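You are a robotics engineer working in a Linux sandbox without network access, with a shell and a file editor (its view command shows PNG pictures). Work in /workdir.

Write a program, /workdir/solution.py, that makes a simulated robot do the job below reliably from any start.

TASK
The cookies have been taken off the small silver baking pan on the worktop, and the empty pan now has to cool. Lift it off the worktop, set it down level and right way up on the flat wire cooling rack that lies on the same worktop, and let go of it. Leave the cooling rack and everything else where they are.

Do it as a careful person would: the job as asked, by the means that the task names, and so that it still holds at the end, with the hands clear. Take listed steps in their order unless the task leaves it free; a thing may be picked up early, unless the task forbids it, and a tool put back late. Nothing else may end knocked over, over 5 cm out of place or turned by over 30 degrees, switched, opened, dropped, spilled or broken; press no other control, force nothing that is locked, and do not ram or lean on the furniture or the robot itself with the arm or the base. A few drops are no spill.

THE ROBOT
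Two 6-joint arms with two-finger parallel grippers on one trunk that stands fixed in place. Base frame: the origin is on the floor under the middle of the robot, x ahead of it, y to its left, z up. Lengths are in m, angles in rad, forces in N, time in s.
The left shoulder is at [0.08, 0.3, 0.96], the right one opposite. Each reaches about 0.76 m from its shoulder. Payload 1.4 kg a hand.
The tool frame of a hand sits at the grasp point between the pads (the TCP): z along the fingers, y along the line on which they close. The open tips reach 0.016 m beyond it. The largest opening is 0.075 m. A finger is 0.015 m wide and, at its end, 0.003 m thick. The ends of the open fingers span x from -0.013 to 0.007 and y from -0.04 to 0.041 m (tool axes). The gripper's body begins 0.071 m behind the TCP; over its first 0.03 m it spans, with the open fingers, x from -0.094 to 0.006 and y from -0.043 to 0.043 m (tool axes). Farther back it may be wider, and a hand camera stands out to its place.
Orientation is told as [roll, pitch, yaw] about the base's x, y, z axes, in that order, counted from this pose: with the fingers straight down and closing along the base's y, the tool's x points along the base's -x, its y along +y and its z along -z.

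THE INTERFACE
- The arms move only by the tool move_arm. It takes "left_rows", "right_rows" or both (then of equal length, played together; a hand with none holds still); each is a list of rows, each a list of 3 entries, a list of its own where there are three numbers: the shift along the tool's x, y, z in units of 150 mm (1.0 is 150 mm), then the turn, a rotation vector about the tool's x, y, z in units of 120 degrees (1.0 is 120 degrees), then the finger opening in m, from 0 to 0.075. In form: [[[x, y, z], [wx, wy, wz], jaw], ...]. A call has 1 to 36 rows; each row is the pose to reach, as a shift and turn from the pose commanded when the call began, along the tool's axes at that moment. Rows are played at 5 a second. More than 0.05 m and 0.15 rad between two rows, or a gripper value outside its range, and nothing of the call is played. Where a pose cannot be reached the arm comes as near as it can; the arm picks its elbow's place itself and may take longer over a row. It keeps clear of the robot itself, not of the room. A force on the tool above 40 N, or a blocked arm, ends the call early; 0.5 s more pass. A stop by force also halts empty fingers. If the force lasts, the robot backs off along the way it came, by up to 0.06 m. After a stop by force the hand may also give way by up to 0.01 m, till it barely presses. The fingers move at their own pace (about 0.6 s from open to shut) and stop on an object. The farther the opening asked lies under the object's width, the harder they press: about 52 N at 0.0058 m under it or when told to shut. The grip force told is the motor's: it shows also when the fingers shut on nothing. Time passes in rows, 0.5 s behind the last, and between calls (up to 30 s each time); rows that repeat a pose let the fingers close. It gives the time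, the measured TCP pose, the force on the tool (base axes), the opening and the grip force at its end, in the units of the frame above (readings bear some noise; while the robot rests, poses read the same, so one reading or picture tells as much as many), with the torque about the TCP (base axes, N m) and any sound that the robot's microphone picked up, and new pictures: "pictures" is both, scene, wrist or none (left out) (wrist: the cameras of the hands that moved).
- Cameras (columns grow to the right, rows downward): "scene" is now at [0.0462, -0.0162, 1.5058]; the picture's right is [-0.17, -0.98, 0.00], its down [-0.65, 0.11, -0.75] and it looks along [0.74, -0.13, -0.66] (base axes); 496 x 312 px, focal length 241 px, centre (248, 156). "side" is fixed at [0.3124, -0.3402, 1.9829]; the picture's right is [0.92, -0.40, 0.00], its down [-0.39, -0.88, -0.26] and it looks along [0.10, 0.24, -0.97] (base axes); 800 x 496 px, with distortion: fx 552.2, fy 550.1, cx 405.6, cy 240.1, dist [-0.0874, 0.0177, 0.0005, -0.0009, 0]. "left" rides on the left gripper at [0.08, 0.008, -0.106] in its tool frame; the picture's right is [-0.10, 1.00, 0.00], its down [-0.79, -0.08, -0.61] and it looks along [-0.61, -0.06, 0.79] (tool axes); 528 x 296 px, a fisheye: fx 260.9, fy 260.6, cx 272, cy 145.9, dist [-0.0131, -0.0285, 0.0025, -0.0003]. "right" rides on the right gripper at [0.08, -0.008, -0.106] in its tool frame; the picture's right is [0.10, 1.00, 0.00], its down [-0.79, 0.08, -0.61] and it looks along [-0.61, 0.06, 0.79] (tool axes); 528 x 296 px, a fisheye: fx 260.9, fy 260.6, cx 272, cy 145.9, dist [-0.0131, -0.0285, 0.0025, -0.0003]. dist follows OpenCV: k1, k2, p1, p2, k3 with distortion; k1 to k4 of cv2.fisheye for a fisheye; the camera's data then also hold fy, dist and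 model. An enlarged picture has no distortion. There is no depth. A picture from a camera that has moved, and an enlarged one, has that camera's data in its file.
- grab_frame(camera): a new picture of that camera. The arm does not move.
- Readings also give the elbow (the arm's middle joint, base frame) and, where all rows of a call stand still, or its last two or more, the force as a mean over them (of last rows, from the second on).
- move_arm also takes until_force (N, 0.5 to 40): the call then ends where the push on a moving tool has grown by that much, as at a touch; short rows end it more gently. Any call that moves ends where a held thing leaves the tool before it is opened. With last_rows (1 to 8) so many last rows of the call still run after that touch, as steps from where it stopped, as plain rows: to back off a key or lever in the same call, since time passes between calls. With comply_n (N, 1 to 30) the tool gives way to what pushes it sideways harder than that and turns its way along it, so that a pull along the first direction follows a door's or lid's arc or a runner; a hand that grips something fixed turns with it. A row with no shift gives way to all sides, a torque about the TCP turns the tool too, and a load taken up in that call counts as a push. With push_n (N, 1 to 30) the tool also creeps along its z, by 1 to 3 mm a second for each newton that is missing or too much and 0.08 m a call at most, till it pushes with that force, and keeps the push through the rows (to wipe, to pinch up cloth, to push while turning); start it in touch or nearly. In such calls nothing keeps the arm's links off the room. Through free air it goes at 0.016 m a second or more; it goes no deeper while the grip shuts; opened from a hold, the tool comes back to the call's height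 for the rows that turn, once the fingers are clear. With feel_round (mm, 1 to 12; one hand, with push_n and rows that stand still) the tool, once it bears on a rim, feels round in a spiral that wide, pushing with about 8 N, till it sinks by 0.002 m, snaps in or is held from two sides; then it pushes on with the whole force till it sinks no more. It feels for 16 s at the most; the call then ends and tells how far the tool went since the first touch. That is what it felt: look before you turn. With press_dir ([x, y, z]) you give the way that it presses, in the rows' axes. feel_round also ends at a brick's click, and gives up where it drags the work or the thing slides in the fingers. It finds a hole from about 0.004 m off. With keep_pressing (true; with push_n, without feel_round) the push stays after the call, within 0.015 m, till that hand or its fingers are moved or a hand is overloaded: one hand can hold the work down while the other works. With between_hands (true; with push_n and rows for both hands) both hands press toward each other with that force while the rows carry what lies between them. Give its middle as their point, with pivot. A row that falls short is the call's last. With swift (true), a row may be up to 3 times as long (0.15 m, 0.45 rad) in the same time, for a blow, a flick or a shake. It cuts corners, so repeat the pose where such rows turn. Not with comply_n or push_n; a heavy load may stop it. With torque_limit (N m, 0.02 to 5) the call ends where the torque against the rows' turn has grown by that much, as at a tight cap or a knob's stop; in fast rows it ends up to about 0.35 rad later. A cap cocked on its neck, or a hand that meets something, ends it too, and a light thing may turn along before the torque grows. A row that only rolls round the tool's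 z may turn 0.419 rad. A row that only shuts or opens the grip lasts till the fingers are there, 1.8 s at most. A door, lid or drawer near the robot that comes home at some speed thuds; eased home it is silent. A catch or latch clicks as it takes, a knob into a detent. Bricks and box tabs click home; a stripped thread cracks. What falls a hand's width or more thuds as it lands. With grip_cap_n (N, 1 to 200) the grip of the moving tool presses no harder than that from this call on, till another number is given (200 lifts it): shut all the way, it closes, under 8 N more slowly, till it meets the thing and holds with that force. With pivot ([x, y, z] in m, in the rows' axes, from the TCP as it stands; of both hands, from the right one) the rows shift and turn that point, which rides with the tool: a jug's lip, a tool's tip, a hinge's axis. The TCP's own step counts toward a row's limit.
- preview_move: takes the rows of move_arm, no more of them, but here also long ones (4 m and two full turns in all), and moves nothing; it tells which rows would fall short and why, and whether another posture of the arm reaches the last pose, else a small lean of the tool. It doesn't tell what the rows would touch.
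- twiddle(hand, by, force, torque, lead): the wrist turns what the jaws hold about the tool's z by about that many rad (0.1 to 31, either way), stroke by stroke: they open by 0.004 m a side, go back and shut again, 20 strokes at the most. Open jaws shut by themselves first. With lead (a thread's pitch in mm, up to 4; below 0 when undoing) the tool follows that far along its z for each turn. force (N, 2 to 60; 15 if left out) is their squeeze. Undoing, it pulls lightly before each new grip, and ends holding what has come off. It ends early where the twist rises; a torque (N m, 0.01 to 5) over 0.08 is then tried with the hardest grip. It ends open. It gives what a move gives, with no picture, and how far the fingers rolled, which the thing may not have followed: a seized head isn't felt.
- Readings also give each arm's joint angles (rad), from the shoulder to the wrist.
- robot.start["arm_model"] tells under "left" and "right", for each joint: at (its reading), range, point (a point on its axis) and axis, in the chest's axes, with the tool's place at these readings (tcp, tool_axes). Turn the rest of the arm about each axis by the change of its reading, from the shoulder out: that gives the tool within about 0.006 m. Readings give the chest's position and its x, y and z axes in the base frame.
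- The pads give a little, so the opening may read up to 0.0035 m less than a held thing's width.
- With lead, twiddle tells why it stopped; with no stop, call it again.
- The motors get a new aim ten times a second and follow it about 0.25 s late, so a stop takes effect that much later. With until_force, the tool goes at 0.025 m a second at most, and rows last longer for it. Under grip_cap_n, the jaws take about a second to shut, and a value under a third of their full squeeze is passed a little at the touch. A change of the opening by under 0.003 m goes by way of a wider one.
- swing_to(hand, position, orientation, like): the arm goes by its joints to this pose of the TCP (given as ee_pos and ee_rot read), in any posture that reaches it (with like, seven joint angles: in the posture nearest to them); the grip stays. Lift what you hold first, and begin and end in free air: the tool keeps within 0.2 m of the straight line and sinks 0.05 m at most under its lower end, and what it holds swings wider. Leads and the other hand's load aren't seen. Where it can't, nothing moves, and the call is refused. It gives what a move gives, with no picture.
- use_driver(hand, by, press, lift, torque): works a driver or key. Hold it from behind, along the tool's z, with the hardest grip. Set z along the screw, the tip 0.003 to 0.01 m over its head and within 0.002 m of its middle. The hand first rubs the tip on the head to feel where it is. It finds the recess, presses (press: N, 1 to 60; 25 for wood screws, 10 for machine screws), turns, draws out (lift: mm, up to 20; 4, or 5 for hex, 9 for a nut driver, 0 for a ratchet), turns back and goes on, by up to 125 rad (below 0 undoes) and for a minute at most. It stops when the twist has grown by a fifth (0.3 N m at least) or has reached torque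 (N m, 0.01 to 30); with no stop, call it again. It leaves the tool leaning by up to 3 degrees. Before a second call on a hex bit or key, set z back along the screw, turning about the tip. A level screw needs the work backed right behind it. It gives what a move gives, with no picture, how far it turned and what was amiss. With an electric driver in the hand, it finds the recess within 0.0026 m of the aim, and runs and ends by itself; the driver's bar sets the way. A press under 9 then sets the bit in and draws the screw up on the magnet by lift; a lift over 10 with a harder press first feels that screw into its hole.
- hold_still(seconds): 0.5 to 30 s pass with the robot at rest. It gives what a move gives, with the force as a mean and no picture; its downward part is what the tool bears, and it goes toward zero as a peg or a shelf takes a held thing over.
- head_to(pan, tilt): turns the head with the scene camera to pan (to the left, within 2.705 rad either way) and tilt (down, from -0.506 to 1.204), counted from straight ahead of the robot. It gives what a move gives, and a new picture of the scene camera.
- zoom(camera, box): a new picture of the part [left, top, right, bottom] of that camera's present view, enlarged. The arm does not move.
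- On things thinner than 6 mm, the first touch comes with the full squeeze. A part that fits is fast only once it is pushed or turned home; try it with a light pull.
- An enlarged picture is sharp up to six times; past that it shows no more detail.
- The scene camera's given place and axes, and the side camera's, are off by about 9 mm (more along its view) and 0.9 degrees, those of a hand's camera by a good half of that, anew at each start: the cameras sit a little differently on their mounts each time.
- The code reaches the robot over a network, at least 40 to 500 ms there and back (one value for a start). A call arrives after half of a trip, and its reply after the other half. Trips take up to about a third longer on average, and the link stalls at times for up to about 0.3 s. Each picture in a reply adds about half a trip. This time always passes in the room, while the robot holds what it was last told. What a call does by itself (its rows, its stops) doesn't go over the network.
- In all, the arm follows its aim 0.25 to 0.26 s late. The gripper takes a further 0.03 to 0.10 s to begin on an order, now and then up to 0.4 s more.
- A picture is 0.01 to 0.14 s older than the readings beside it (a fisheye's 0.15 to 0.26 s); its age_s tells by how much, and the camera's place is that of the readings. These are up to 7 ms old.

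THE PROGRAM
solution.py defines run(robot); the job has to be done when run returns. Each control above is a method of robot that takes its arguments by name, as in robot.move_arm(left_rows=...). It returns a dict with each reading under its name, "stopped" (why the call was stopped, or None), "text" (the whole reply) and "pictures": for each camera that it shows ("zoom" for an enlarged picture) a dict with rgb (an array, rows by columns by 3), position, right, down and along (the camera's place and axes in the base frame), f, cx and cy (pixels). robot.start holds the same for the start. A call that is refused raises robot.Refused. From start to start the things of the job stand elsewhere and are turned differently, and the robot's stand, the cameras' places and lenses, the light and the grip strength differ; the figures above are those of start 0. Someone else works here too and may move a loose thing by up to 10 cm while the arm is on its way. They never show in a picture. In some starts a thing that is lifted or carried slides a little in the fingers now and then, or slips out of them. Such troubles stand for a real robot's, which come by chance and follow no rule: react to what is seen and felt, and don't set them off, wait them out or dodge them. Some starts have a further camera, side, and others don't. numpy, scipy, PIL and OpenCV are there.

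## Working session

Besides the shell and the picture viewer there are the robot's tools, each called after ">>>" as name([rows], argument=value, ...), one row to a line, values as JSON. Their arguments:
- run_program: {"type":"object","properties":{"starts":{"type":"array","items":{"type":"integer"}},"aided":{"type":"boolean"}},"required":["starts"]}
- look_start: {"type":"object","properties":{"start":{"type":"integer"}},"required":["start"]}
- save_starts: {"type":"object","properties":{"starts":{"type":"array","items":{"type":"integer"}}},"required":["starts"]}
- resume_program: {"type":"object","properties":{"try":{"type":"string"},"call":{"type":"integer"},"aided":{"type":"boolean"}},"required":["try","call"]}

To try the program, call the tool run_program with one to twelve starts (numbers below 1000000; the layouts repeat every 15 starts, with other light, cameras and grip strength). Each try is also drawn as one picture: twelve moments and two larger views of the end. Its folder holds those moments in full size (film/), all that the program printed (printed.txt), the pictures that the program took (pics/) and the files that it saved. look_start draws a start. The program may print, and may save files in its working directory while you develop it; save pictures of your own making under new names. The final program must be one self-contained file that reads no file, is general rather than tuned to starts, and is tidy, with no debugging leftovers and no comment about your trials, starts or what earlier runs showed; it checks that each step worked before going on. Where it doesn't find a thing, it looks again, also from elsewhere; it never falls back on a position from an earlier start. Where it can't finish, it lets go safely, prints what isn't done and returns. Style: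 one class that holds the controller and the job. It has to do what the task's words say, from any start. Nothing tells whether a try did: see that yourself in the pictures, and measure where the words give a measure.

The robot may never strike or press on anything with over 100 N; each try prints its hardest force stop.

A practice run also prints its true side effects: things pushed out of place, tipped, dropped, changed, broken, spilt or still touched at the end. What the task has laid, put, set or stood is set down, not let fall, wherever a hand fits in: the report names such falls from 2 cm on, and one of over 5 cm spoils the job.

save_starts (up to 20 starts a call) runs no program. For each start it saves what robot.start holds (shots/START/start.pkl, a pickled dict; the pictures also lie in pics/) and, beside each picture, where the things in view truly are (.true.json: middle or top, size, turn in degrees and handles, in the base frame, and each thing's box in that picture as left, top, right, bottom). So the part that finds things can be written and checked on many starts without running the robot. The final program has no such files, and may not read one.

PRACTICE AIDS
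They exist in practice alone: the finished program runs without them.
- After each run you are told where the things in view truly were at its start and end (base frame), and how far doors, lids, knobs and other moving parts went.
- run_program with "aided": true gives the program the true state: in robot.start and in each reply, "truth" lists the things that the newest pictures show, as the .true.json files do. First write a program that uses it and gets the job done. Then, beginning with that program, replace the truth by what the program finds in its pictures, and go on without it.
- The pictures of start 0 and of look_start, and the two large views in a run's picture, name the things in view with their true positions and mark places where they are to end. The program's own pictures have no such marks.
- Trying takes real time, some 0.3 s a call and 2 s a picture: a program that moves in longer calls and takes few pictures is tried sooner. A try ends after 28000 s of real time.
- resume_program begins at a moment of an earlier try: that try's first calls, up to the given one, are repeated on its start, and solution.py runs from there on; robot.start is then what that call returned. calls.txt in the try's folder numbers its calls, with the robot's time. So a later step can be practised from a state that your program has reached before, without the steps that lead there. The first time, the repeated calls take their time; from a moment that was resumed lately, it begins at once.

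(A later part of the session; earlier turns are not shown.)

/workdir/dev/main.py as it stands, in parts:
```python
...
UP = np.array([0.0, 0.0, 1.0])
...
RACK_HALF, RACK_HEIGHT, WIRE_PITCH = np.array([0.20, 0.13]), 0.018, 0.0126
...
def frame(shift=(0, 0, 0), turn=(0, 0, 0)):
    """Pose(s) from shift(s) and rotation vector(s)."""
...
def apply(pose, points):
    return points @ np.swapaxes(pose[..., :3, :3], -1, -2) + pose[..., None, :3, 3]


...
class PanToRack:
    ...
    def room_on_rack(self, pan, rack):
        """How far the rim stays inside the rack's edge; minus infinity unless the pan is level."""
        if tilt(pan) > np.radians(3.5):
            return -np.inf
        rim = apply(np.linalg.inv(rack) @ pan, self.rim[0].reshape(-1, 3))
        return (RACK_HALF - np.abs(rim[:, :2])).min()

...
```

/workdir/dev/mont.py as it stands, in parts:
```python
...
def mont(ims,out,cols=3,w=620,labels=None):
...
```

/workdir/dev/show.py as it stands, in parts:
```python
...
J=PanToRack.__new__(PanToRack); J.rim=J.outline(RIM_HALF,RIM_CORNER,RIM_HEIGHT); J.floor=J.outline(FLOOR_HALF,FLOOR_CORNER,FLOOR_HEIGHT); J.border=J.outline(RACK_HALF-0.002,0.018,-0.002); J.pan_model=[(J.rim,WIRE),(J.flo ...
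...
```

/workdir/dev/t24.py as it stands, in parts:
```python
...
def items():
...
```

>>> run_program(starts=[2024,2025,2026,2027,2028,2029,2030,2031,2032,2033,2034,2035])

```text
start 2024: the program ran to its end; ended at 89 s after 60 calls; force stops 0; side effects: none; picture: runs/036_start2024/film.png
truly, at the start (base frame, m): small baking pan middle [0.534, -0.127, 0.922], turned 149.0 degrees; cooling rack top [0.59, 0.187, 0.928], turned 0.0 degrees; cooling rack middle [0.59, 0.187, 0.919], turned 0.0 degrees; mini oven door middle [0.667, -0.351, 1.053], turned to -0.0 degrees (shut 0.0, open 88.0); top supply cupboard drawer middle [0.663, 0.478, 0.787], slid to 0.0 (shut 0.0, open 0.475); right supply cupboard cupboard door middle [0.465, -0.425, 0.515], turned to 0.0 degrees (shut 0.0, open 94.0); dish cloth middle [0.602, 0.608, 0.911], its own corners [[0.433, 0.767, 0.911], [0.444, 0.462, 0.912], [0.752, 0.461, 0.911], [0.741, 0.765, 0.911]], 100% lying open
truly, at the end (base frame, m): small baking pan middle [0.601, 0.181, 0.94], turned -178.0 degrees; cooling rack top [0.59, 0.187, 0.928], turned 0.0 degrees; dish cloth middle [0.602, 0.608, 0.911], its own corners [[0.433, 0.767, 0.911], [0.444, 0.462, 0.912], [0.752, 0.461, 0.911], [0.741, 0.765, 0.911]], 100% lying open; mini oven timer dial middle [0.653, -0.572, 1.004], turned to -0.0 degrees (shut 0.0, open 270.0); mini oven door middle [0.667, -0.351, 1.053], turned to -0.0 degrees (shut 0.0, open 88.0); mini oven temperature dial middle [0.653, -0.572, 1.102], turned to -0.0 degrees (shut 0.0, open 270.0); cooling rack middle [0.59, 0.187, 0.919], turned 0.0 degrees
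truly, parts that move: mini oven door turns from 0 (shut) to 88 (open) degrees: -0 at the start, -0 to -0 on the way, -0 at the end; top supply cupboard drawer slides from 0 (shut) to 475 (open) mm: 0 at the start, 0 to 0 on the way, 0 at the end; right supply cupboard cupboard door turns from 0 (shut) to 94 (open) degrees: 0 at the start, 0 to 0 on the way, 0 at the end; mini oven timer dial turns from 0 (shut) to 270 (open) degrees: -0 at the start, -0 to -0 on the way, -0 at the end; mini oven temperature dial turns from 0 (shut) to 270 (open) degrees: -0 at the start, -0 to -0 on the way, -0 at the end; left supply cupboard cupboard door turns from 0 (shut) to 94 (open) degrees: 0 at the start, 0 to 0 on the way, 0 at the end
Done: the pan lies level on the cooling rack and the hands are clear.

start 2025: the program ran to its end; ended at 350 s after 192 calls; force stops 0; side effects: none; picture: runs/036_start2025/film.png
truly, at the start (base frame, m): small baking pan middle [0.521, -0.295, 0.922], turned 71.0 degrees; cooling rack top [0.59, 0.09, 0.928], turned 0.0 degrees; cooling rack middle [0.59, 0.09, 0.919], turned 0.0 degrees; top supply cupboard drawer middle [0.663, 0.428, 0.787], slid to 0.0 (shut 0.0, open 0.475); dish cloth middle [0.602, 0.558, 0.911], its own corners [[0.433, 0.717, 0.911], [0.444, 0.412, 0.912], [0.752, 0.411, 0.911], [0.741, 0.715, 0.911]], 100% lying open; mini oven timer dial middle [0.653, -0.622, 1.004], turned to -0.0 degrees (shut 0.0, open 270.0); right supply cupboard cupboard door middle [0.465, -0.475, 0.515], turned to 0.0 degrees (shut 0.0, open 94.0); mini oven temperature dial middle [0.653, -0.622, 1.102], turned to -0.0 degrees (shut 0.0, open 270.0)
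truly, at the end (base frame, m): small baking pan middle [0.563, 0.095, 0.94], turned 177.0 degrees; cooling rack top [0.59, 0.092, 0.928], turned 0.0 degrees; dish cloth middle [0.602, 0.558, 0.911], its own corners [[0.433, 0.717, 0.911], [0.444, 0.412, 0.912], [0.752, 0.411, 0.911], [0.741, 0.715, 0.911]], 100% lying open; mini oven door middle [0.667, -0.401, 1.053], turned to -0.0 degrees (shut 0.0, open 88.0); mini oven timer dial middle [0.653, -0.622, 1.004], turned to -0.0 degrees (shut 0.0, open 270.0); mini oven temperature dial middle [0.653, -0.622, 1.102], turned to -0.0 degrees (shut 0.0, open 270.0)
truly, parts that move: top supply cupboard drawer slides from 0 (shut) to 475 (open) mm: 0 at the start, 0 to 0 on the way, 0 at the end; mini oven timer dial turns from 0 (shut) to 270 (open) degrees: -0 at the start, -0 to -0 on the way, -0 at the end; right supply cupboard cupboard door turns from 0 (shut) to 94 (open) degrees: 0 at the start, 0 to 0 on the way, 0 at the end; mini oven temperature dial turns from 0 (shut) to 270 (open) degrees: -0 at the start, -0 to -0 on the way, -0 at the end; mini oven door turns from 0 (shut) to 88 (open) degrees: -0 at the start, -0 to -0 on the way, -0 at the end; left supply cupboard cupboard door turns from 0 (shut) to 94 (open) degrees: 0 at the start, 0 to 0 on the way, 0 at the end; second supply cupboard drawer slides from 0 (shut) to 475 (open) mm: 0 at the start, 0 to 0 on the way, 0 at the end
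Starting afresh: the pan has slipped out of the fingers.
Starting afresh: the pan is sliding in the fingers.
Done: the pan lies level on the cooling rack and the hands are clear.

start 2026: the program ran to its end; ended at 168 s after 104 calls; force stops 0; side effects: none; picture: runs/036_start2026/film.png
truly, at the start (base frame, m): small baking pan middle [0.528, -0.103, 0.922], turned -85.0 degrees; cooling rack top [0.619, 0.18, 0.928], turned 0.0 degrees; cooling rack middle [0.619, 0.18, 0.919], turned 0.0 degrees; dish cloth middle [0.602, 0.508, 0.911], its own corners [[0.433, 0.667, 0.911], [0.444, 0.362, 0.912], [0.752, 0.361, 0.911], [0.741, 0.665, 0.911]], 100% lying open; top supply cupboard drawer middle [0.663, 0.378, 0.787], slid to 0.0 (shut 0.0, open 0.475); mini oven door middle [0.667, -0.451, 1.053], turned to -0.0 degrees (shut 0.0, open 88.0); second supply cupboard drawer middle [0.663, 0.378, 0.641], slid to 0.0 (shut 0.0, open 0.475); left supply cupboard cupboard door middle [0.465, -0.118, 0.515], turned to 0.0 degrees (shut 0.0, open 94.0)
truly, at the end (base frame, m): small baking pan middle [0.621, 0.176, 0.94], turned 0.0 degrees; cooling rack top [0.619, 0.18, 0.928], turned 0.0 degrees; dish cloth middle [0.602, 0.508, 0.911], its own corners [[0.433, 0.667, 0.911], [0.444, 0.362, 0.912], [0.752, 0.361, 0.911], [0.741, 0.665, 0.911]], 100% lying open; mini oven door middle [0.667, -0.451, 1.053], turned to -0.0 degrees (shut 0.0, open 88.0)
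truly, parts that move: top supply cupboard drawer slides from 0 (shut) to 475 (open) mm: 0 at the start, 0 to 0 on the way, 0 at the end; mini oven door turns from 0 (shut) to 88 (open) degrees: -0 at the start, -0 to -0 on the way, -0 at the end; second supply cupboard drawer slides from 0 (shut) to 475 (open) mm: 0 at the start, 0 to 0 on the way, 0 at the end; left supply cupboard cupboard door turns from 0 (shut) to 94 (open) degrees: 0 at the start, 0 to 0 on the way, 0 at the end
Done: the pan lies level on the cooling rack and the hands are clear.

start 2027: the program ran to its end; ended at 95 s after 58 calls; force stops 0; side effects: none; picture: runs/036_start2027/film.png
truly, at the start (base frame, m): small baking pan middle [0.655, -0.119, 0.922], turned -166.0 degrees; cooling rack top [0.599, 0.165, 0.928], turned 1.0 degrees; cooling rack middle [0.599, 0.165, 0.919], turned 1.0 degrees; dish cloth middle [0.602, 0.508, 0.911], its own corners [[0.433, 0.667, 0.911], [0.444, 0.362, 0.912], [0.752, 0.361, 0.911], [0.741, 0.665, 0.911]], 100% lying open; top supply cupboard drawer middle [0.663, 0.378, 0.787], slid to 0.0 (shut 0.0, open 0.475); mini oven door middle [0.667, -0.451, 1.053], turned to -0.0 degrees (shut 0.0, open 88.0); second supply cupboard drawer middle [0.663, 0.378, 0.641], slid to 0.0 (shut 0.0, open 0.475); left supply cupboard cupboard door middle [0.465, -0.118, 0.515], turned to 0.0 degrees (shut 0.0, open 94.0)
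truly, at the end (base frame, m): small baking pan middle [0.609, 0.174, 0.94], turned -173.0 degrees; cooling rack top [0.599, 0.165, 0.928], turned 2.0 degrees; dish cloth middle [0.602, 0.508, 0.911], its own corners [[0.433, 0.667, 0.911], [0.444, 0.362, 0.912], [0.752, 0.361, 0.911], [0.741, 0.665, 0.911]], 100% lying open; mini oven door middle [0.667, -0.451, 1.053], turned to -0.0 degrees (shut 0.0, open 88.0)
truly, parts that move: top supply cupboard drawer slides from 0 (shut) to 475 (open) mm: 0 at the start, 0 to 0 on the way, 0 at the end; mini oven door turns from 0 (shut) to 88 (open) degrees: -0 at the start, -0 to -0 on the way, -0 at the end; second supply cupboard drawer slides from 0 (shut) to 475 (open) mm: 0 at the start, 0 to 0 on the way, 0 at the end; left supply cupboard cupboard door turns from 0 (shut) to 94 (open) degrees: 0 at the start, 0 to 0 on the way, 0 at the end
Done: the pan lies level on the cooling rack and the hands are clear.

start 2028: the program ran to its end; ended at 195 s after 108 calls; force stops 0; side effects: none; picture: runs/036_start2028/film.png
truly, at the start (base frame, m): small baking pan middle [0.543, -0.168, 0.922], turned 64.0 degrees; cooling rack top [0.59, 0.143, 0.928], turned 0.0 degrees; cooling rack middle [0.59, 0.143, 0.919], turned 0.0 degrees; mini oven door middle [0.667, -0.351, 1.053], turned to -0.0 degrees (shut 0.0, open 88.0); top supply cupboard drawer middle [0.663, 0.478, 0.787], slid to 0.0 (shut 0.0, open 0.475); right supply cupboard cupboard door middle [0.465, -0.425, 0.515], turned to 0.0 degrees (shut 0.0, open 94.0); dish cloth middle [0.602, 0.608, 0.911], its own corners [[0.433, 0.767, 0.911], [0.444, 0.462, 0.912], [0.752, 0.461, 0.911], [0.741, 0.765, 0.911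]], 100% lying open
truly, at the end (base frame, m): small baking pan middle [0.573, 0.146, 0.94], turned 8.0 degrees; cooling rack top [0.593, 0.142, 0.928], turned 0.0 degrees; dish cloth middle [0.602, 0.608, 0.911], its own corners [[0.433, 0.767, 0.911], [0.444, 0.462, 0.912], [0.752, 0.461, 0.911], [0.741, 0.765, 0.911]], 100% lying open; mini oven timer dial middle [0.653, -0.572, 1.004], turned to -0.0 degrees (shut 0.0, open 270.0); mini oven door middle [0.667, -0.351, 1.053], turned to -0.0 degrees (shut 0.0, open 88.0); mini oven temperature dial middle [0.653, -0.572, 1.102], turned to -0.0 degrees (shut 0.0, open 270.0)
truly, parts that move: mini oven door turns from 0 (shut) to 88 (open) degrees: -0 at the start, -0 to -0 on the way, -0 at the end; top supply cupboard drawer slides from 0 (shut) to 475 (open) mm: 0 at the start, 0 to 0 on the way, 0 at the end; right supply cupboard cupboard door turns from 0 (shut) to 94 (open) degrees: 0 at the start, 0 to 0 on the way, 0 at the end; mini oven timer dial turns from 0 (shut) to 270 (open) degrees: -0 at the start, -0 to -0 on the way, -0 at the end; mini oven temperature dial turns from 0 (shut) to 270 (open) degrees: -0 at the start, -0 to -0 on the way, -0 at the end; left supply cupboard cupboard door turns from 0 (shut) to 94 (open) degrees: 0 at the start, 0 to 0 on the way, 0 at the end; second supply cupboard drawer slides from 0 (shut) to 475 (open) mm: 0 at the start, 0 to 0 on the way, 0 at the end
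Done: the pan lies level on the cooling rack and the hands are clear.

start 2029: the program ran to its end; ended at 132 s after 76 calls; force stops 0; side effects: none; picture: runs/036_start2029/film.png
truly, at the start (base frame, m): small baking pan middle [0.519, -0.227, 0.922], turned 81.0 degrees; cooling rack top [0.554, 0.163, 0.928], turned -108.0 degrees; cooling rack middle [0.554, 0.163, 0.919], turned -108.0 degrees; top supply cupboard drawer middle [0.663, 0.428, 0.787], slid to 0.0 (shut 0.0, open 0.475); dish cloth middle [0.602, 0.558, 0.911], its own corners [[0.433, 0.717, 0.911], [0.444, 0.412, 0.912], [0.752, 0.411, 0.911], [0.741, 0.715, 0.911]], 100% lying open; mini oven door middle [0.667, -0.401, 1.053], turned to -0.0 degrees (shut 0.0, open 88.0); right supply cupboard cupboard door middle [0.465, -0.475, 0.515], turned to 0.0 degrees (shut 0.0, open 94.0)
truly, at the end (base frame, m): small baking pan middle [0.55, 0.139, 0.94], turned 78.0 degrees; cooling rack top [0.554, 0.163, 0.928], turned -108.0 degrees; dish cloth middle [0.602, 0.558, 0.911], its own corners [[0.433, 0.717, 0.911], [0.444, 0.412, 0.912], [0.752, 0.411, 0.911], [0.741, 0.715, 0.911]], 100% lying open; cooling rack middle [0.554, 0.163, 0.919], turned -108.0 degrees; mini oven door middle [0.667, -0.401, 1.053], turned to -0.0 degrees (shut 0.0, open 88.0); mini oven timer dial middle [0.653, -0.622, 1.004], turned to -0.0 degrees (shut 0.0, open 270.0); mini oven temperature dial middle [0.653, -0.622, 1.102], turned to -0.0 degrees (shut 0.0, open 270.0)
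truly, parts that move: top supply cupboard drawer slides from 0 (shut) to 475 (open) mm: 0 at the start, 0 to 0 on the way, 0 at the end; mini oven door turns from 0 (shut) to 88 (open) degrees: -0 at the start, -0 to -0 on the way, -0 at the end; right supply cupboard cupboard door turns from 0 (shut) to 94 (open) degrees: 0 at the start, 0 to 0 on the way, 0 at the end; mini oven timer dial turns from 0 (shut) to 270 (open) degrees: -0 at the start, -0 to -0 on the way, -0 at the end; mini oven temperature dial turns from 0 (shut) to 270 (open) degrees: -0 at the start, -0 to -0 on the way, -0 at the end
Starting afresh: the pan is not where it was.
Done: the pan lies level on the cooling rack and the hands are clear.

start 2030: the program ran to its end; ended at 161 s after 106 calls; force stops 0; side effects: none; picture: runs/036_start2030/film.png
truly, at the start (base frame, m): small baking pan middle [0.53, -0.298, 0.922], turned 89.0 degrees; cooling rack top [0.591, 0.107, 0.928], turned -90.0 degrees; cooling rack middle [0.591, 0.107, 0.919], turned -90.0 degrees; dish cloth middle [0.602, 0.508, 0.911], its own corners [[0.433, 0.667, 0.911], [0.444, 0.362, 0.912], [0.752, 0.361, 0.911], [0.741, 0.665, 0.911]], 100% lying open; top supply cupboard drawer middle [0.663, 0.378, 0.787], slid to 0.0 (shut 0.0, open 0.475); mini oven door middle [0.667, -0.451, 1.053], turned to -0.0 degrees (shut 0.0, open 88.0); second supply cupboard drawer middle [0.663, 0.378, 0.641], slid to 0.0 (shut 0.0, open 0.475); left supply cupboard cupboard door middle [0.465, -0.118, 0.515], turned to 0.0 degrees (shut 0.0, open 94.0)
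truly, at the end (base frame, m): small baking pan middle [0.593, 0.11, 0.94], turned 88.0 degrees; cooling rack top [0.59, 0.107, 0.928], turned -90.0 degrees; dish cloth middle [0.602, 0.508, 0.911], its own corners [[0.433, 0.667, 0.911], [0.444, 0.362, 0.912], [0.752, 0.361, 0.911], [0.741, 0.665, 0.911]], 100% lying open; mini oven door middle [0.667, -0.451, 1.053], turned to -0.0 degrees (shut 0.0, open 88.0)
truly, parts that move: top supply cupboard drawer slides from 0 (shut) to 475 (open) mm: 0 at the start, 0 to 0 on the way, 0 at the end; mini oven door turns from 0 (shut) to 88 (open) degrees: -0 at the start, -0 to -0 on the way, -0 at the end; second supply cupboard drawer slides from 0 (shut) to 475 (open) mm: 0 at the start, 0 to 0 on the way, 0 at the end; left supply cupboard cupboard door turns from 0 (shut) to 94 (open) degrees: 0 at the start, 0 to 0 on the way, 0 at the end; mini oven timer dial turns from 0 (shut) to 270 (open) degrees: -0 at the start, -0 to -0 on the way, -0 at the end
Done: the pan lies level on the cooling rack and the hands are clear.

start 2031: the program ran to its end; ended at 80 s after 54 calls; force stops 0; side effects: none; picture: runs/036_start2031/film.png
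truly, at the start (base frame, m): small baking pan middle [0.532, -0.114, 0.922], turned 163.0 degrees; cooling rack top [0.56, 0.214, 0.928], turned -2.0 degrees; dish cloth middle [0.602, 0.558, 0.911], its own corners [[0.433, 0.717, 0.911], [0.444, 0.412, 0.912], [0.752, 0.411, 0.911], [0.741, 0.715, 0.911]], 100% lying open; mini oven door middle [0.667, -0.401, 1.053], turned to -0.0 degrees (shut 0.0, open 88.0); cooling rack middle [0.56, 0.214, 0.919], turned -2.0 degrees; right supply cupboard cupboard door middle [0.465, -0.475, 0.515], turned to 0.0 degrees (shut 0.0, open 94.0)
truly, at the end (base frame, m): small baking pan middle [0.569, 0.205, 0.94], turned 180.0 degrees; cooling rack top [0.56, 0.214, 0.928], turned -2.0 degrees; dish cloth middle [0.602, 0.558, 0.911], its own corners [[0.433, 0.717, 0.911], [0.444, 0.412, 0.912], [0.752, 0.411, 0.911], [0.741, 0.715, 0.911]], 100% lying open; cooling rack middle [0.56, 0.214, 0.919], turned -2.0 degrees; mini oven door middle [0.667, -0.401, 1.053], turned to -0.0 degrees (shut 0.0, open 88.0); mini oven timer dial middle [0.653, -0.622, 1.004], turned to -0.0 degrees (shut 0.0, open 270.0); mini oven temperature dial middle [0.653, -0.622, 1.102], turned to -0.0 degrees (shut 0.0, open 270.0)
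truly, parts that move: mini oven door turns from 0 (shut) to 88 (open) degrees: -0 at the start, -0 to -0 on the way, -0 at the end; right supply cupboard cupboard door turns from 0 (shut) to 94 (open) degrees: 0 at the start, 0 to 0 on the way, 0 at the end; mini oven timer dial turns from 0 (shut) to 270 (open) degrees: -0 at the start, -0 to -0 on the way, -0 at the end; mini oven temperature dial turns from 0 (shut) to 270 (open) degrees: -0 at the start, -0 to -0 on the way, -0 at the end; left supply cupboard cupboard door turns from 0 (shut) to 94 (open) degrees: 0 at the start, 0 to 0 on the way, 0 at the end; top supply cupboard drawer slides from 0 (shut) to 475 (open) mm: 0 at the start, 0 to 0 on the way, 0 at the end; second supply cupboard drawer slides from 0 (shut) to 475 (open) mm: 0 at the start, 0 to 0 on the way, 0 at the end
Done: the pan lies level on the cooling rack and the hands are clear.

start 2032: the program ran to its end; ended at 177 s after 103 calls; force stops 0; side effects: none; picture: runs/036_start2032/film.png
truly, at the start (base frame, m): small baking pan middle [0.534, -0.229, 0.922], turned -91.0 degrees; cooling rack top [0.575, 0.061, 0.928], turned -2.0 degrees; dish cloth middle [0.602, 0.458, 0.911], its own corners [[0.433, 0.617, 0.911], [0.444, 0.312, 0.912], [0.752, 0.311, 0.911], [0.741, 0.615, 0.911]], 100% lying open; cooling rack middle [0.575, 0.061, 0.919], turned -2.0 degrees; top supply cupboard drawer middle [0.663, 0.328, 0.787], slid to 0.0 (shut 0.0, open 0.475); left supply cupboard cupboard door middle [0.465, -0.168, 0.515], turned to 0.0 degrees (shut 0.0, open 94.0); second supply cupboard drawer middle [0.663, 0.328, 0.641], slid to 0.0 (shut 0.0, open 0.475); mini oven door middle [0.667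, -0.501, 1.053], turned to -0.0 degrees (shut 0.0, open 88.0)
truly, at the end (base frame, m): small baking pan middle [0.544, 0.053, 0.94], turned -10.0 degrees; cooling rack top [0.576, 0.061, 0.928], turned -2.0 degrees; dish cloth middle [0.602, 0.458, 0.911], its own corners [[0.433, 0.617, 0.911], [0.444, 0.312, 0.912], [0.752, 0.311, 0.911], [0.741, 0.615, 0.911]], 100% lying open; mini oven door middle [0.667, -0.501, 1.053], turned to -0.0 degrees (shut 0.0, open 88.0)
truly, parts that move: top supply cupboard drawer slides from 0 (shut) to 475 (open) mm: 0 at the start, 0 to 0 on the way, 0 at the end; left supply cupboard cupboard door turns from 0 (shut) to 94 (open) degrees: 0 at the start, 0 to 0 on the way, 0 at the end; second supply cupboard drawer slides from 0 (shut) to 475 (open) mm: 0 at the start, 0 to 0 on the way, 0 at the end; mini oven door turns from 0 (shut) to 88 (open) degrees: -0 at the start, -0 to -0 on the way, -0 at the end
Done: the pan lies level on the cooling rack and the hands are clear.

start 2033: the program ran to its end; ended at 176 s after 102 calls; force stops 0; side effects: none; picture: runs/036_start2033/film.png
truly, at the start (base frame, m): small baking pan middle [0.565, -0.095, 0.922], turned 82.0 degrees; cooling rack top [0.59, 0.238, 0.928], turned 0.0 degrees; cooling rack middle [0.59, 0.238, 0.919], turned 0.0 degrees; mini oven door middle [0.667, -0.351, 1.053], turned to -0.0 degrees (shut 0.0, open 88.0); top supply cupboard drawer middle [0.663, 0.478, 0.787], slid to 0.0 (shut 0.0, open 0.475); right supply cupboard cupboard door middle [0.465, -0.425, 0.515], turned to 0.0 degrees (shut 0.0, open 94.0); dish cloth middle [0.602, 0.608, 0.911], its own corners [[0.433, 0.767, 0.911], [0.444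, 0.462, 0.912], [0.752, 0.461, 0.911], [0.741, 0.765, 0.911]], 100% lying open
truly, at the end (base frame, m): small baking pan middle [0.596, 0.232, 0.94], turned -179.0 degrees; cooling rack top [0.59, 0.238, 0.928], turned 0.0 degrees; dish cloth middle [0.602, 0.608, 0.911], its own corners [[0.433, 0.767, 0.911], [0.444, 0.462, 0.912], [0.752, 0.461, 0.911], [0.741, 0.765, 0.911]], 100% lying open; cooling rack middle [0.59, 0.238, 0.919], turned 0.0 degrees; mini oven timer dial middle [0.653, -0.572, 1.004], turned to -0.0 degrees (shut 0.0, open 270.0); mini oven door middle [0.667, -0.351, 1.053], turned to -0.0 degrees (shut 0.0, open 88.0); mini oven temperature dial middle [0.653, -0.572, 1.102], turned to -0.0 degrees (shut 0.0, open 270.0)
truly, parts that move: mini oven door turns from 0 (shut) to 88 (open) degrees: -0 at the start, -0 to -0 on the way, -0 at the end; top supply cupboard drawer slides from 0 (shut) to 475 (open) mm: 0 at the start, 0 to 0 on the way, 0 at the end; right supply cupboard cupboard door turns from 0 (shut) to 94 (open) degrees: 0 at the start, 0 to 0 on the way, 0 at the end; mini oven timer dial turns from 0 (shut) to 270 (open) degrees: -0 at the start, -0 to -0 on the way, -0 at the end; mini oven temperature dial turns from 0 (shut) to 270 (open) degrees: -0 at the start, -0 to -0 on the way, -0 at the end; left supply cupboard cupboard door turns from 0 (shut) to 94 (open) degrees: 0 at the start, 0 to 0 on the way, 0 at the end; second supply cupboard drawer slides from 0 (shut) to 475 (open) mm: 0 at the start, 0 to 0 on the way, 0 at the end
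Done: the pan lies level on the cooling rack and the hands are clear.

start 2034: the program ran to its end; ended at 202 s after 124 calls; force stops 0; side effects: none; picture: runs/036_start2034/film.png
truly, at the start (base frame, m): small baking pan middle [0.53, -0.221, 0.922], turned -92.0 degrees; cooling rack top [0.555, 0.184, 0.928], turned 90.0 degrees; cooling rack middle [0.555, 0.184, 0.919], turned 90.0 degrees; top supply cupboard drawer middle [0.663, 0.428, 0.787], slid to 0.0 (shut 0.0, open 0.475); dish cloth middle [0.602, 0.558, 0.911], its own corners [[0.433, 0.717, 0.911], [0.444, 0.412, 0.912], [0.752, 0.411, 0.911], [0.741, 0.715, 0.911]], 100% lying open; mini oven door middle [0.667, -0.401, 1.053], turned to -0.0 degrees (shut 0.0, open 88.0); right supply cupboard cupboard door middle [0.465, -0.475, 0.515], turned to 0.0 degrees (shut 0.0, open 94.0)
truly, at the end (base frame, m): small baking pan middle [0.569, 0.184, 0.94], turned -92.0 degrees; cooling rack top [0.554, 0.184, 0.928], turned 90.0 degrees; dish cloth middle [0.602, 0.558, 0.911], its own corners [[0.433, 0.717, 0.911], [0.444, 0.412, 0.912], [0.752, 0.411, 0.911], [0.741, 0.715, 0.911]], 100% lying open; cooling rack middle [0.554, 0.184, 0.919], turned 90.0 degrees; mini oven door middle [0.667, -0.401, 1.053], turned to -0.0 degrees (shut 0.0, open 88.0); mini oven timer dial middle [0.653, -0.622, 1.004], turned to -0.0 degrees (shut 0.0, open 270.0)
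truly, parts that move: top supply cupboard drawer slides from 0 (shut) to 475 (open) mm: 0 at the start, 0 to 0 on the way, 0 at the end; mini oven door turns from 0 (shut) to 88 (open) degrees: -0 at the start, -0 to -0 on the way, -0 at the end; right supply cupboard cupboard door turns from 0 (shut) to 94 (open) degrees: 0 at the start, 0 to 0 on the way, 0 at the end; mini oven timer dial turns from 0 (shut) to 270 (open) degrees: -0 at the start, -0 to -0 on the way, -0 at the end; mini oven temperature dial turns from 0 (shut) to 270 (open) degrees: -0 at the start, -0 to -0 on the way, -0 at the end; second supply cupboard drawer slides from 0 (shut) to 475 (open) mm: 0 at the start, 0 to 0 on the way, 0 at the end
Starting afresh: the pan has been moved.
Done: the pan lies level on the cooling rack and the hands are clear.

start 2035: the program ran to its end; ended at 172 s after 103 calls; force stops 0; side effects: none; picture: runs/036_start2035/film.png
truly, at the start (base frame, m): small baking pan middle [0.532, -0.213, 0.922], turned -93.0 degrees; cooling rack top [0.59, 0.102, 0.928], turned 0.0 degrees; cooling rack middle [0.59, 0.102, 0.919], turned 0.0 degrees; dish cloth middle [0.602, 0.508, 0.911], its own corners [[0.433, 0.667, 0.911], [0.444, 0.362, 0.912], [0.752, 0.361, 0.911], [0.741, 0.665, 0.911]], 100% lying open; top supply cupboard drawer middle [0.663, 0.378, 0.787], slid to 0.0 (shut 0.0, open 0.475); mini oven door middle [0.667, -0.451, 1.053], turned to -0.0 degrees (shut 0.0, open 88.0); second supply cupboard drawer middle [0.663, 0.378, 0.641], slid to 0.0 (shut 0.0, open 0.475); left supply cupboard cupboard door middle [0.465, -0.118, 0.515], turned to 0.0 degrees (shut 0.0, open 94.0)
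truly, at the end (base frame, m): small baking pan middle [0.562, 0.098, 0.94], turned -8.0 degrees; cooling rack top [0.59, 0.102, 0.928], turned 0.0 degrees; dish cloth middle [0.602, 0.508, 0.911], its own corners [[0.433, 0.667, 0.911], [0.444, 0.362, 0.912], [0.752, 0.361, 0.911], [0.741, 0.665, 0.911]], 100% lying open; mini oven door middle [0.667, -0.451, 1.053], turned to -0.0 degrees (shut 0.0, open 88.0)
truly, parts that move: top supply cupboard drawer slides from 0 (shut) to 475 (open) mm: 0 at the start, 0 to 0 on the way, 0 at the end; mini oven door turns from 0 (shut) to 88 (open) degrees: -0 at the start, -0 to -0 on the way, -0 at the end; second supply cupboard drawer slides from 0 (shut) to 475 (open) mm: 0 at the start, 0 to 0 on the way, 0 at the end; left supply cupboard cupboard door turns from 0 (shut) to 94 (open) degrees: 0 at the start, 0 to 0 on the way, 0 at the end
Done: the pan lies level on the cooling rack and the hands are clear.
```

```bash
cd /workdir && cmp solution.py dev/main_v035.py && echo same && cat dev/room.py && cat dev/mont.py && ls runs | grep ^036 && cat runs/036_start2025/printed.txt
```

```text
same
from show import *
D={2000:(.597,.104,92,.591,.107,-90),2001:(.573,.209,179,.56,.214,-2),2002:(.543,.06,-10,.575,.061,-2),2003:(.599,.232,-179,.59,.238,0),2004:(.569,.182,-91,.556,.184,90),2005:(.597,.092,-7,.59,.102,0),2006:(.539,.115,-108,.552,.147,71),2007:(.591,.201,2,.59,.196,0),2008:(.597,.162,177,.591,.162,0),2009:(.59,.189,-178,.59,.187,0),2010:(.591,.083,172,.591,.09,0),2011:(.631,.169,-6,.619,.18,0)}
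for s,(x,y,a,X,Y,A) in D.items():
    P=frame((x,y,0),UP*np.radians(a)); R=frame((X,Y,0),UP*np.radians(A))
    fl=apply(np.linalg.inv(R)@P,J.floor[0].reshape(-1,3))
    print(s,'outer rim inside rack %.0f mm'%(J.room_on_rack(P,R)*1e3-2.2),'base inside %.0f mm'%((RACK_HALF-np.abs(fl[:,:2])).min()*1e3))
import sys,cv2,numpy as np
def mont(ims,out,cols=3,w=620,labels=None):
    ims=[cv2.imread(i) if isinstance(i,str) else i for i in ims]
    ims=[cv2.cvtColor(i,cv2.COLOR_GRAY2BGR) if i.ndim==2 else i for i in ims]
    ims=[cv2.resize(i,(w,int(i.shape[0]*w/i.shape[1])),interpolation=cv2.INTER_AREA if i.shape[1]>w else cv2.INTER_CUBIC) for i in ims]
    if labels:
        for i,l in zip(ims,labels): cv2.putText(i,str(l),(4,16),0,0.5,(0,0,255),1,cv2.LINE_AA)
    rows=[]
    for k in range(0,len(ims),cols):
        r=ims[k:k+cols]; h=max(i.shape[0] for i in r)
        r=[np.pad(i,((0,h-i.shape[0]),(0,0),(0,0))) for i in r]
        r=np.hstack(r); rows.append(np.pad(r,((0,0),(0,w*cols-r.shape[1]),(0,0))))
    cv2.imwrite(out,np.vstack(rows))
if __name__=='__main__':
    fs=sys.argv[4:]
    mont(fs,sys.argv[1],int(sys.argv[2]),int(sys.argv[3]),[f.split('/')[1][-10:]+' '+f.split('/')[-1] for f in fs])
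036_start2024
036_start2025
036_start2026
036_start2027
036_start2028
036_start2029
036_start2030
036_start2031
036_start2032
036_start2033
036_start2034
036_start2035
Starting afresh: the pan has slipped out of the fingers.
Starting afresh: the pan is sliding in the fingers.
Done: the pan lies level on the cooling rack and the hands are clear.
```

View /workdir/runs/036_start2025/film.png

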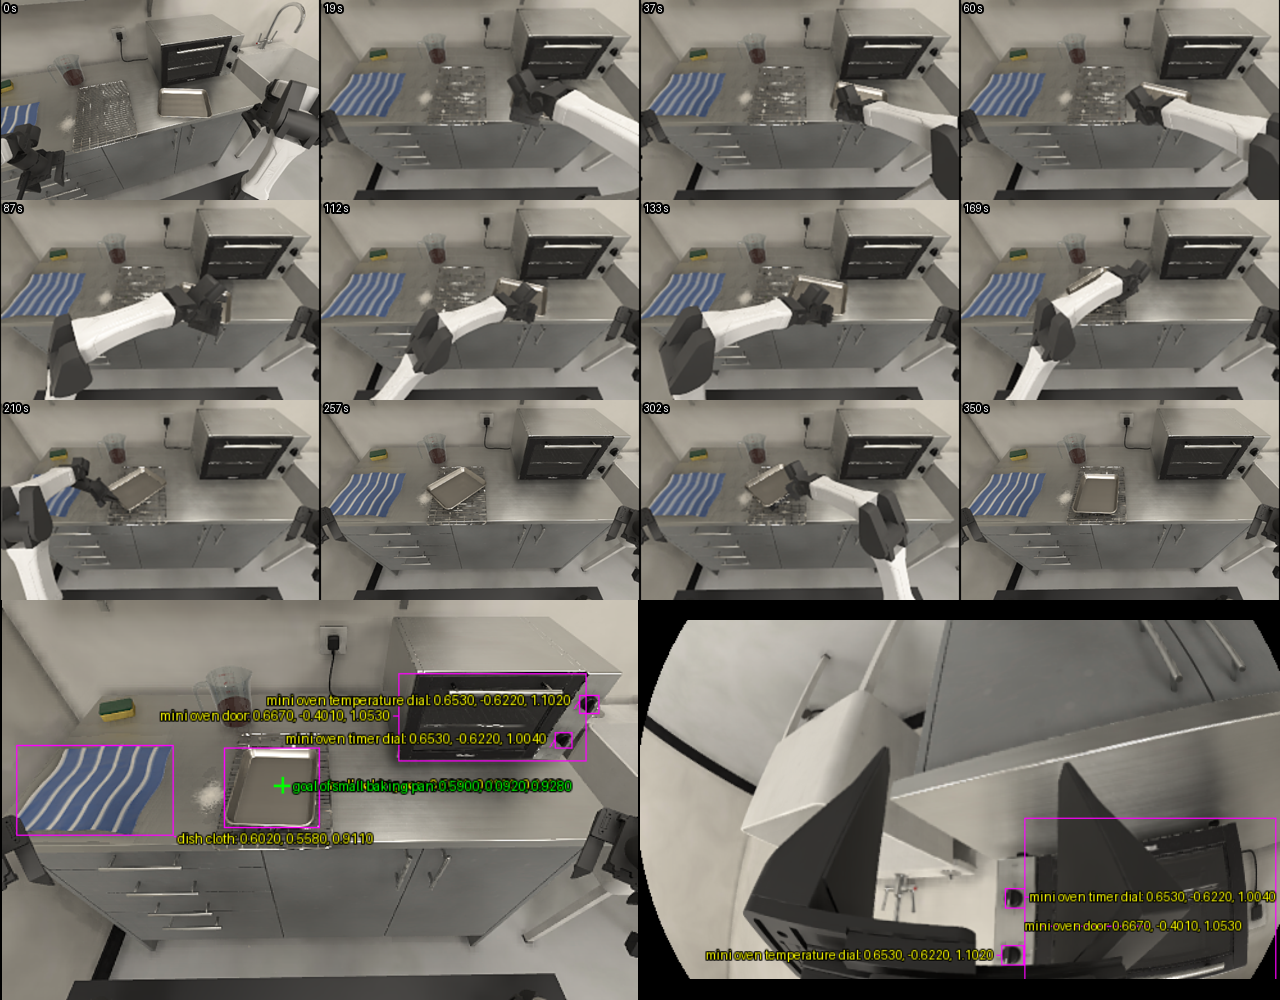

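```bash
cd /workdir/dev && cat > room36.py <<'EOF'
from show import *
D={2024:(.601,.181,-178,.59,.187,0),2025:(.563,.095,177,.59,.092,0),2026:(.621,.176,0,.619,.18,0),2027:(.609,.174,-173,.599,.165,2),2028:(.573,.146,8,.593,.142,0),2029:(.55,.139,78,.554,.163,-108),2030:(.593,.11,88,.59,.107,-90),2031:(.569,.205,180,.56,.214,-2),2032:(.544,.053,-10,.576,.061,-2),2033:(.596,.232,-179,.59,.238,0),2034:(.569,.184,-92,.554,.184,90),2035:(.562,.098,-8,.59,.102,0)}
for s,(x,y,a,X,Y,A) in D.items():
    P=frame((x,y,0),UP*np.radians(a)); R=frame((X,Y,0),UP*np.radians(A))
    fl=apply(np.linalg.inv(R)@P,J.floor[0].reshape(-1,3))
    print(s,'outer rim inside rack %.0f mm'%(J.room_on_rack(P,R)*1e3-2.2),'base inside %.0f mm'%((RACK_HALF-np.abs(fl[:,:2])).min()*1e3))
EOF
python3 room36.py
python3 - <<'EOF'
import cv2,sys
sys.path.insert(0,'/workdir/dev')
from mont import mont
ims=[];ls=[]
for s in range(2024,2036):
    im=cv2.imread(f'/workdir/runs/036_start{s}/film.png')
    ims.append(im[400:600,960:1280].copy()); ls.append(s)
mont(ims,'/workdir/dev/end36.png',3,520,ls)
EOF
ls /workdir/runs/036_start2025 /workdir/runs/036_start2025/film; for s in $(seq 2024 2035); do echo == $s; cat /workdir/runs/036_start$s/printed.txt; done
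```

```text
2024 outer rim inside rack 21 mm base inside 38 mm
2025 outer rim inside rack 22 mm base inside 39 mm
2026 outer rim inside rack 26 mm base inside 43 mm
2027 outer rim inside rack 13 mm base inside 31 mm
2028 outer rim inside rack 13 mm base inside 30 mm
2029 outer rim inside rack 16 mm base inside 34 mm
2030 outer rim inside rack 24 mm base inside 41 mm
2031 outer rim inside rack 18 mm base inside 35 mm
2032 outer rim inside rack 8 mm base inside 25 mm
2033 outer rim inside rack 22 mm base inside 40 mm
2034 outer rim inside rack 12 mm base inside 29 mm
2035 outer rim inside rack 13 mm base inside 30 mm
/workdir/runs/036_start2025:
calls.txt
film
film.png
pics
printed.txt
solution.py

/workdir/runs/036_start2025/film:
00_0s.png
01_19s.png
02_37s.png
03_60s.png
04_87s.png
05_112s.png
06_133s.png
07_169s.png
08_210s.png
09_257s.png
10_302s.png
11_350s.png
== 2024
Done: the pan lies level on the cooling rack and the hands are clear.
== 2025
Starting afresh: the pan has slipped out of the fingers.
Starting afresh: the pan is sliding in the fingers.
Done: the pan lies level on the cooling rack and the hands are clear.
== 2026
Done: the pan lies level on the cooling rack and the hands are clear.
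== 2027
Done: the pan lies level on the cooling rack and the hands are clear.
== 2028
Done: the pan lies level on the cooling rack and the hands are clear.
== 2029
Starting afresh: the pan is not where it was.
Done: the pan lies level on the cooling rack and the hands are clear.
== 2030
Done: the pan lies level on the cooling rack and the hands are clear.
== 2031
Done: the pan lies level on the cooling rack and the hands are clear.
== 2032
Done: the pan lies level on the cooling rack and the hands are clear.
== 2033
Done: the pan lies level on the cooling rack and the hands are clear.
== 2034
Starting afresh: the pan has been moved.
Done: the pan lies level on the cooling rack and the hands are clear.
== 2035
Done: the pan lies level on the cooling rack and the hands are clear.
```

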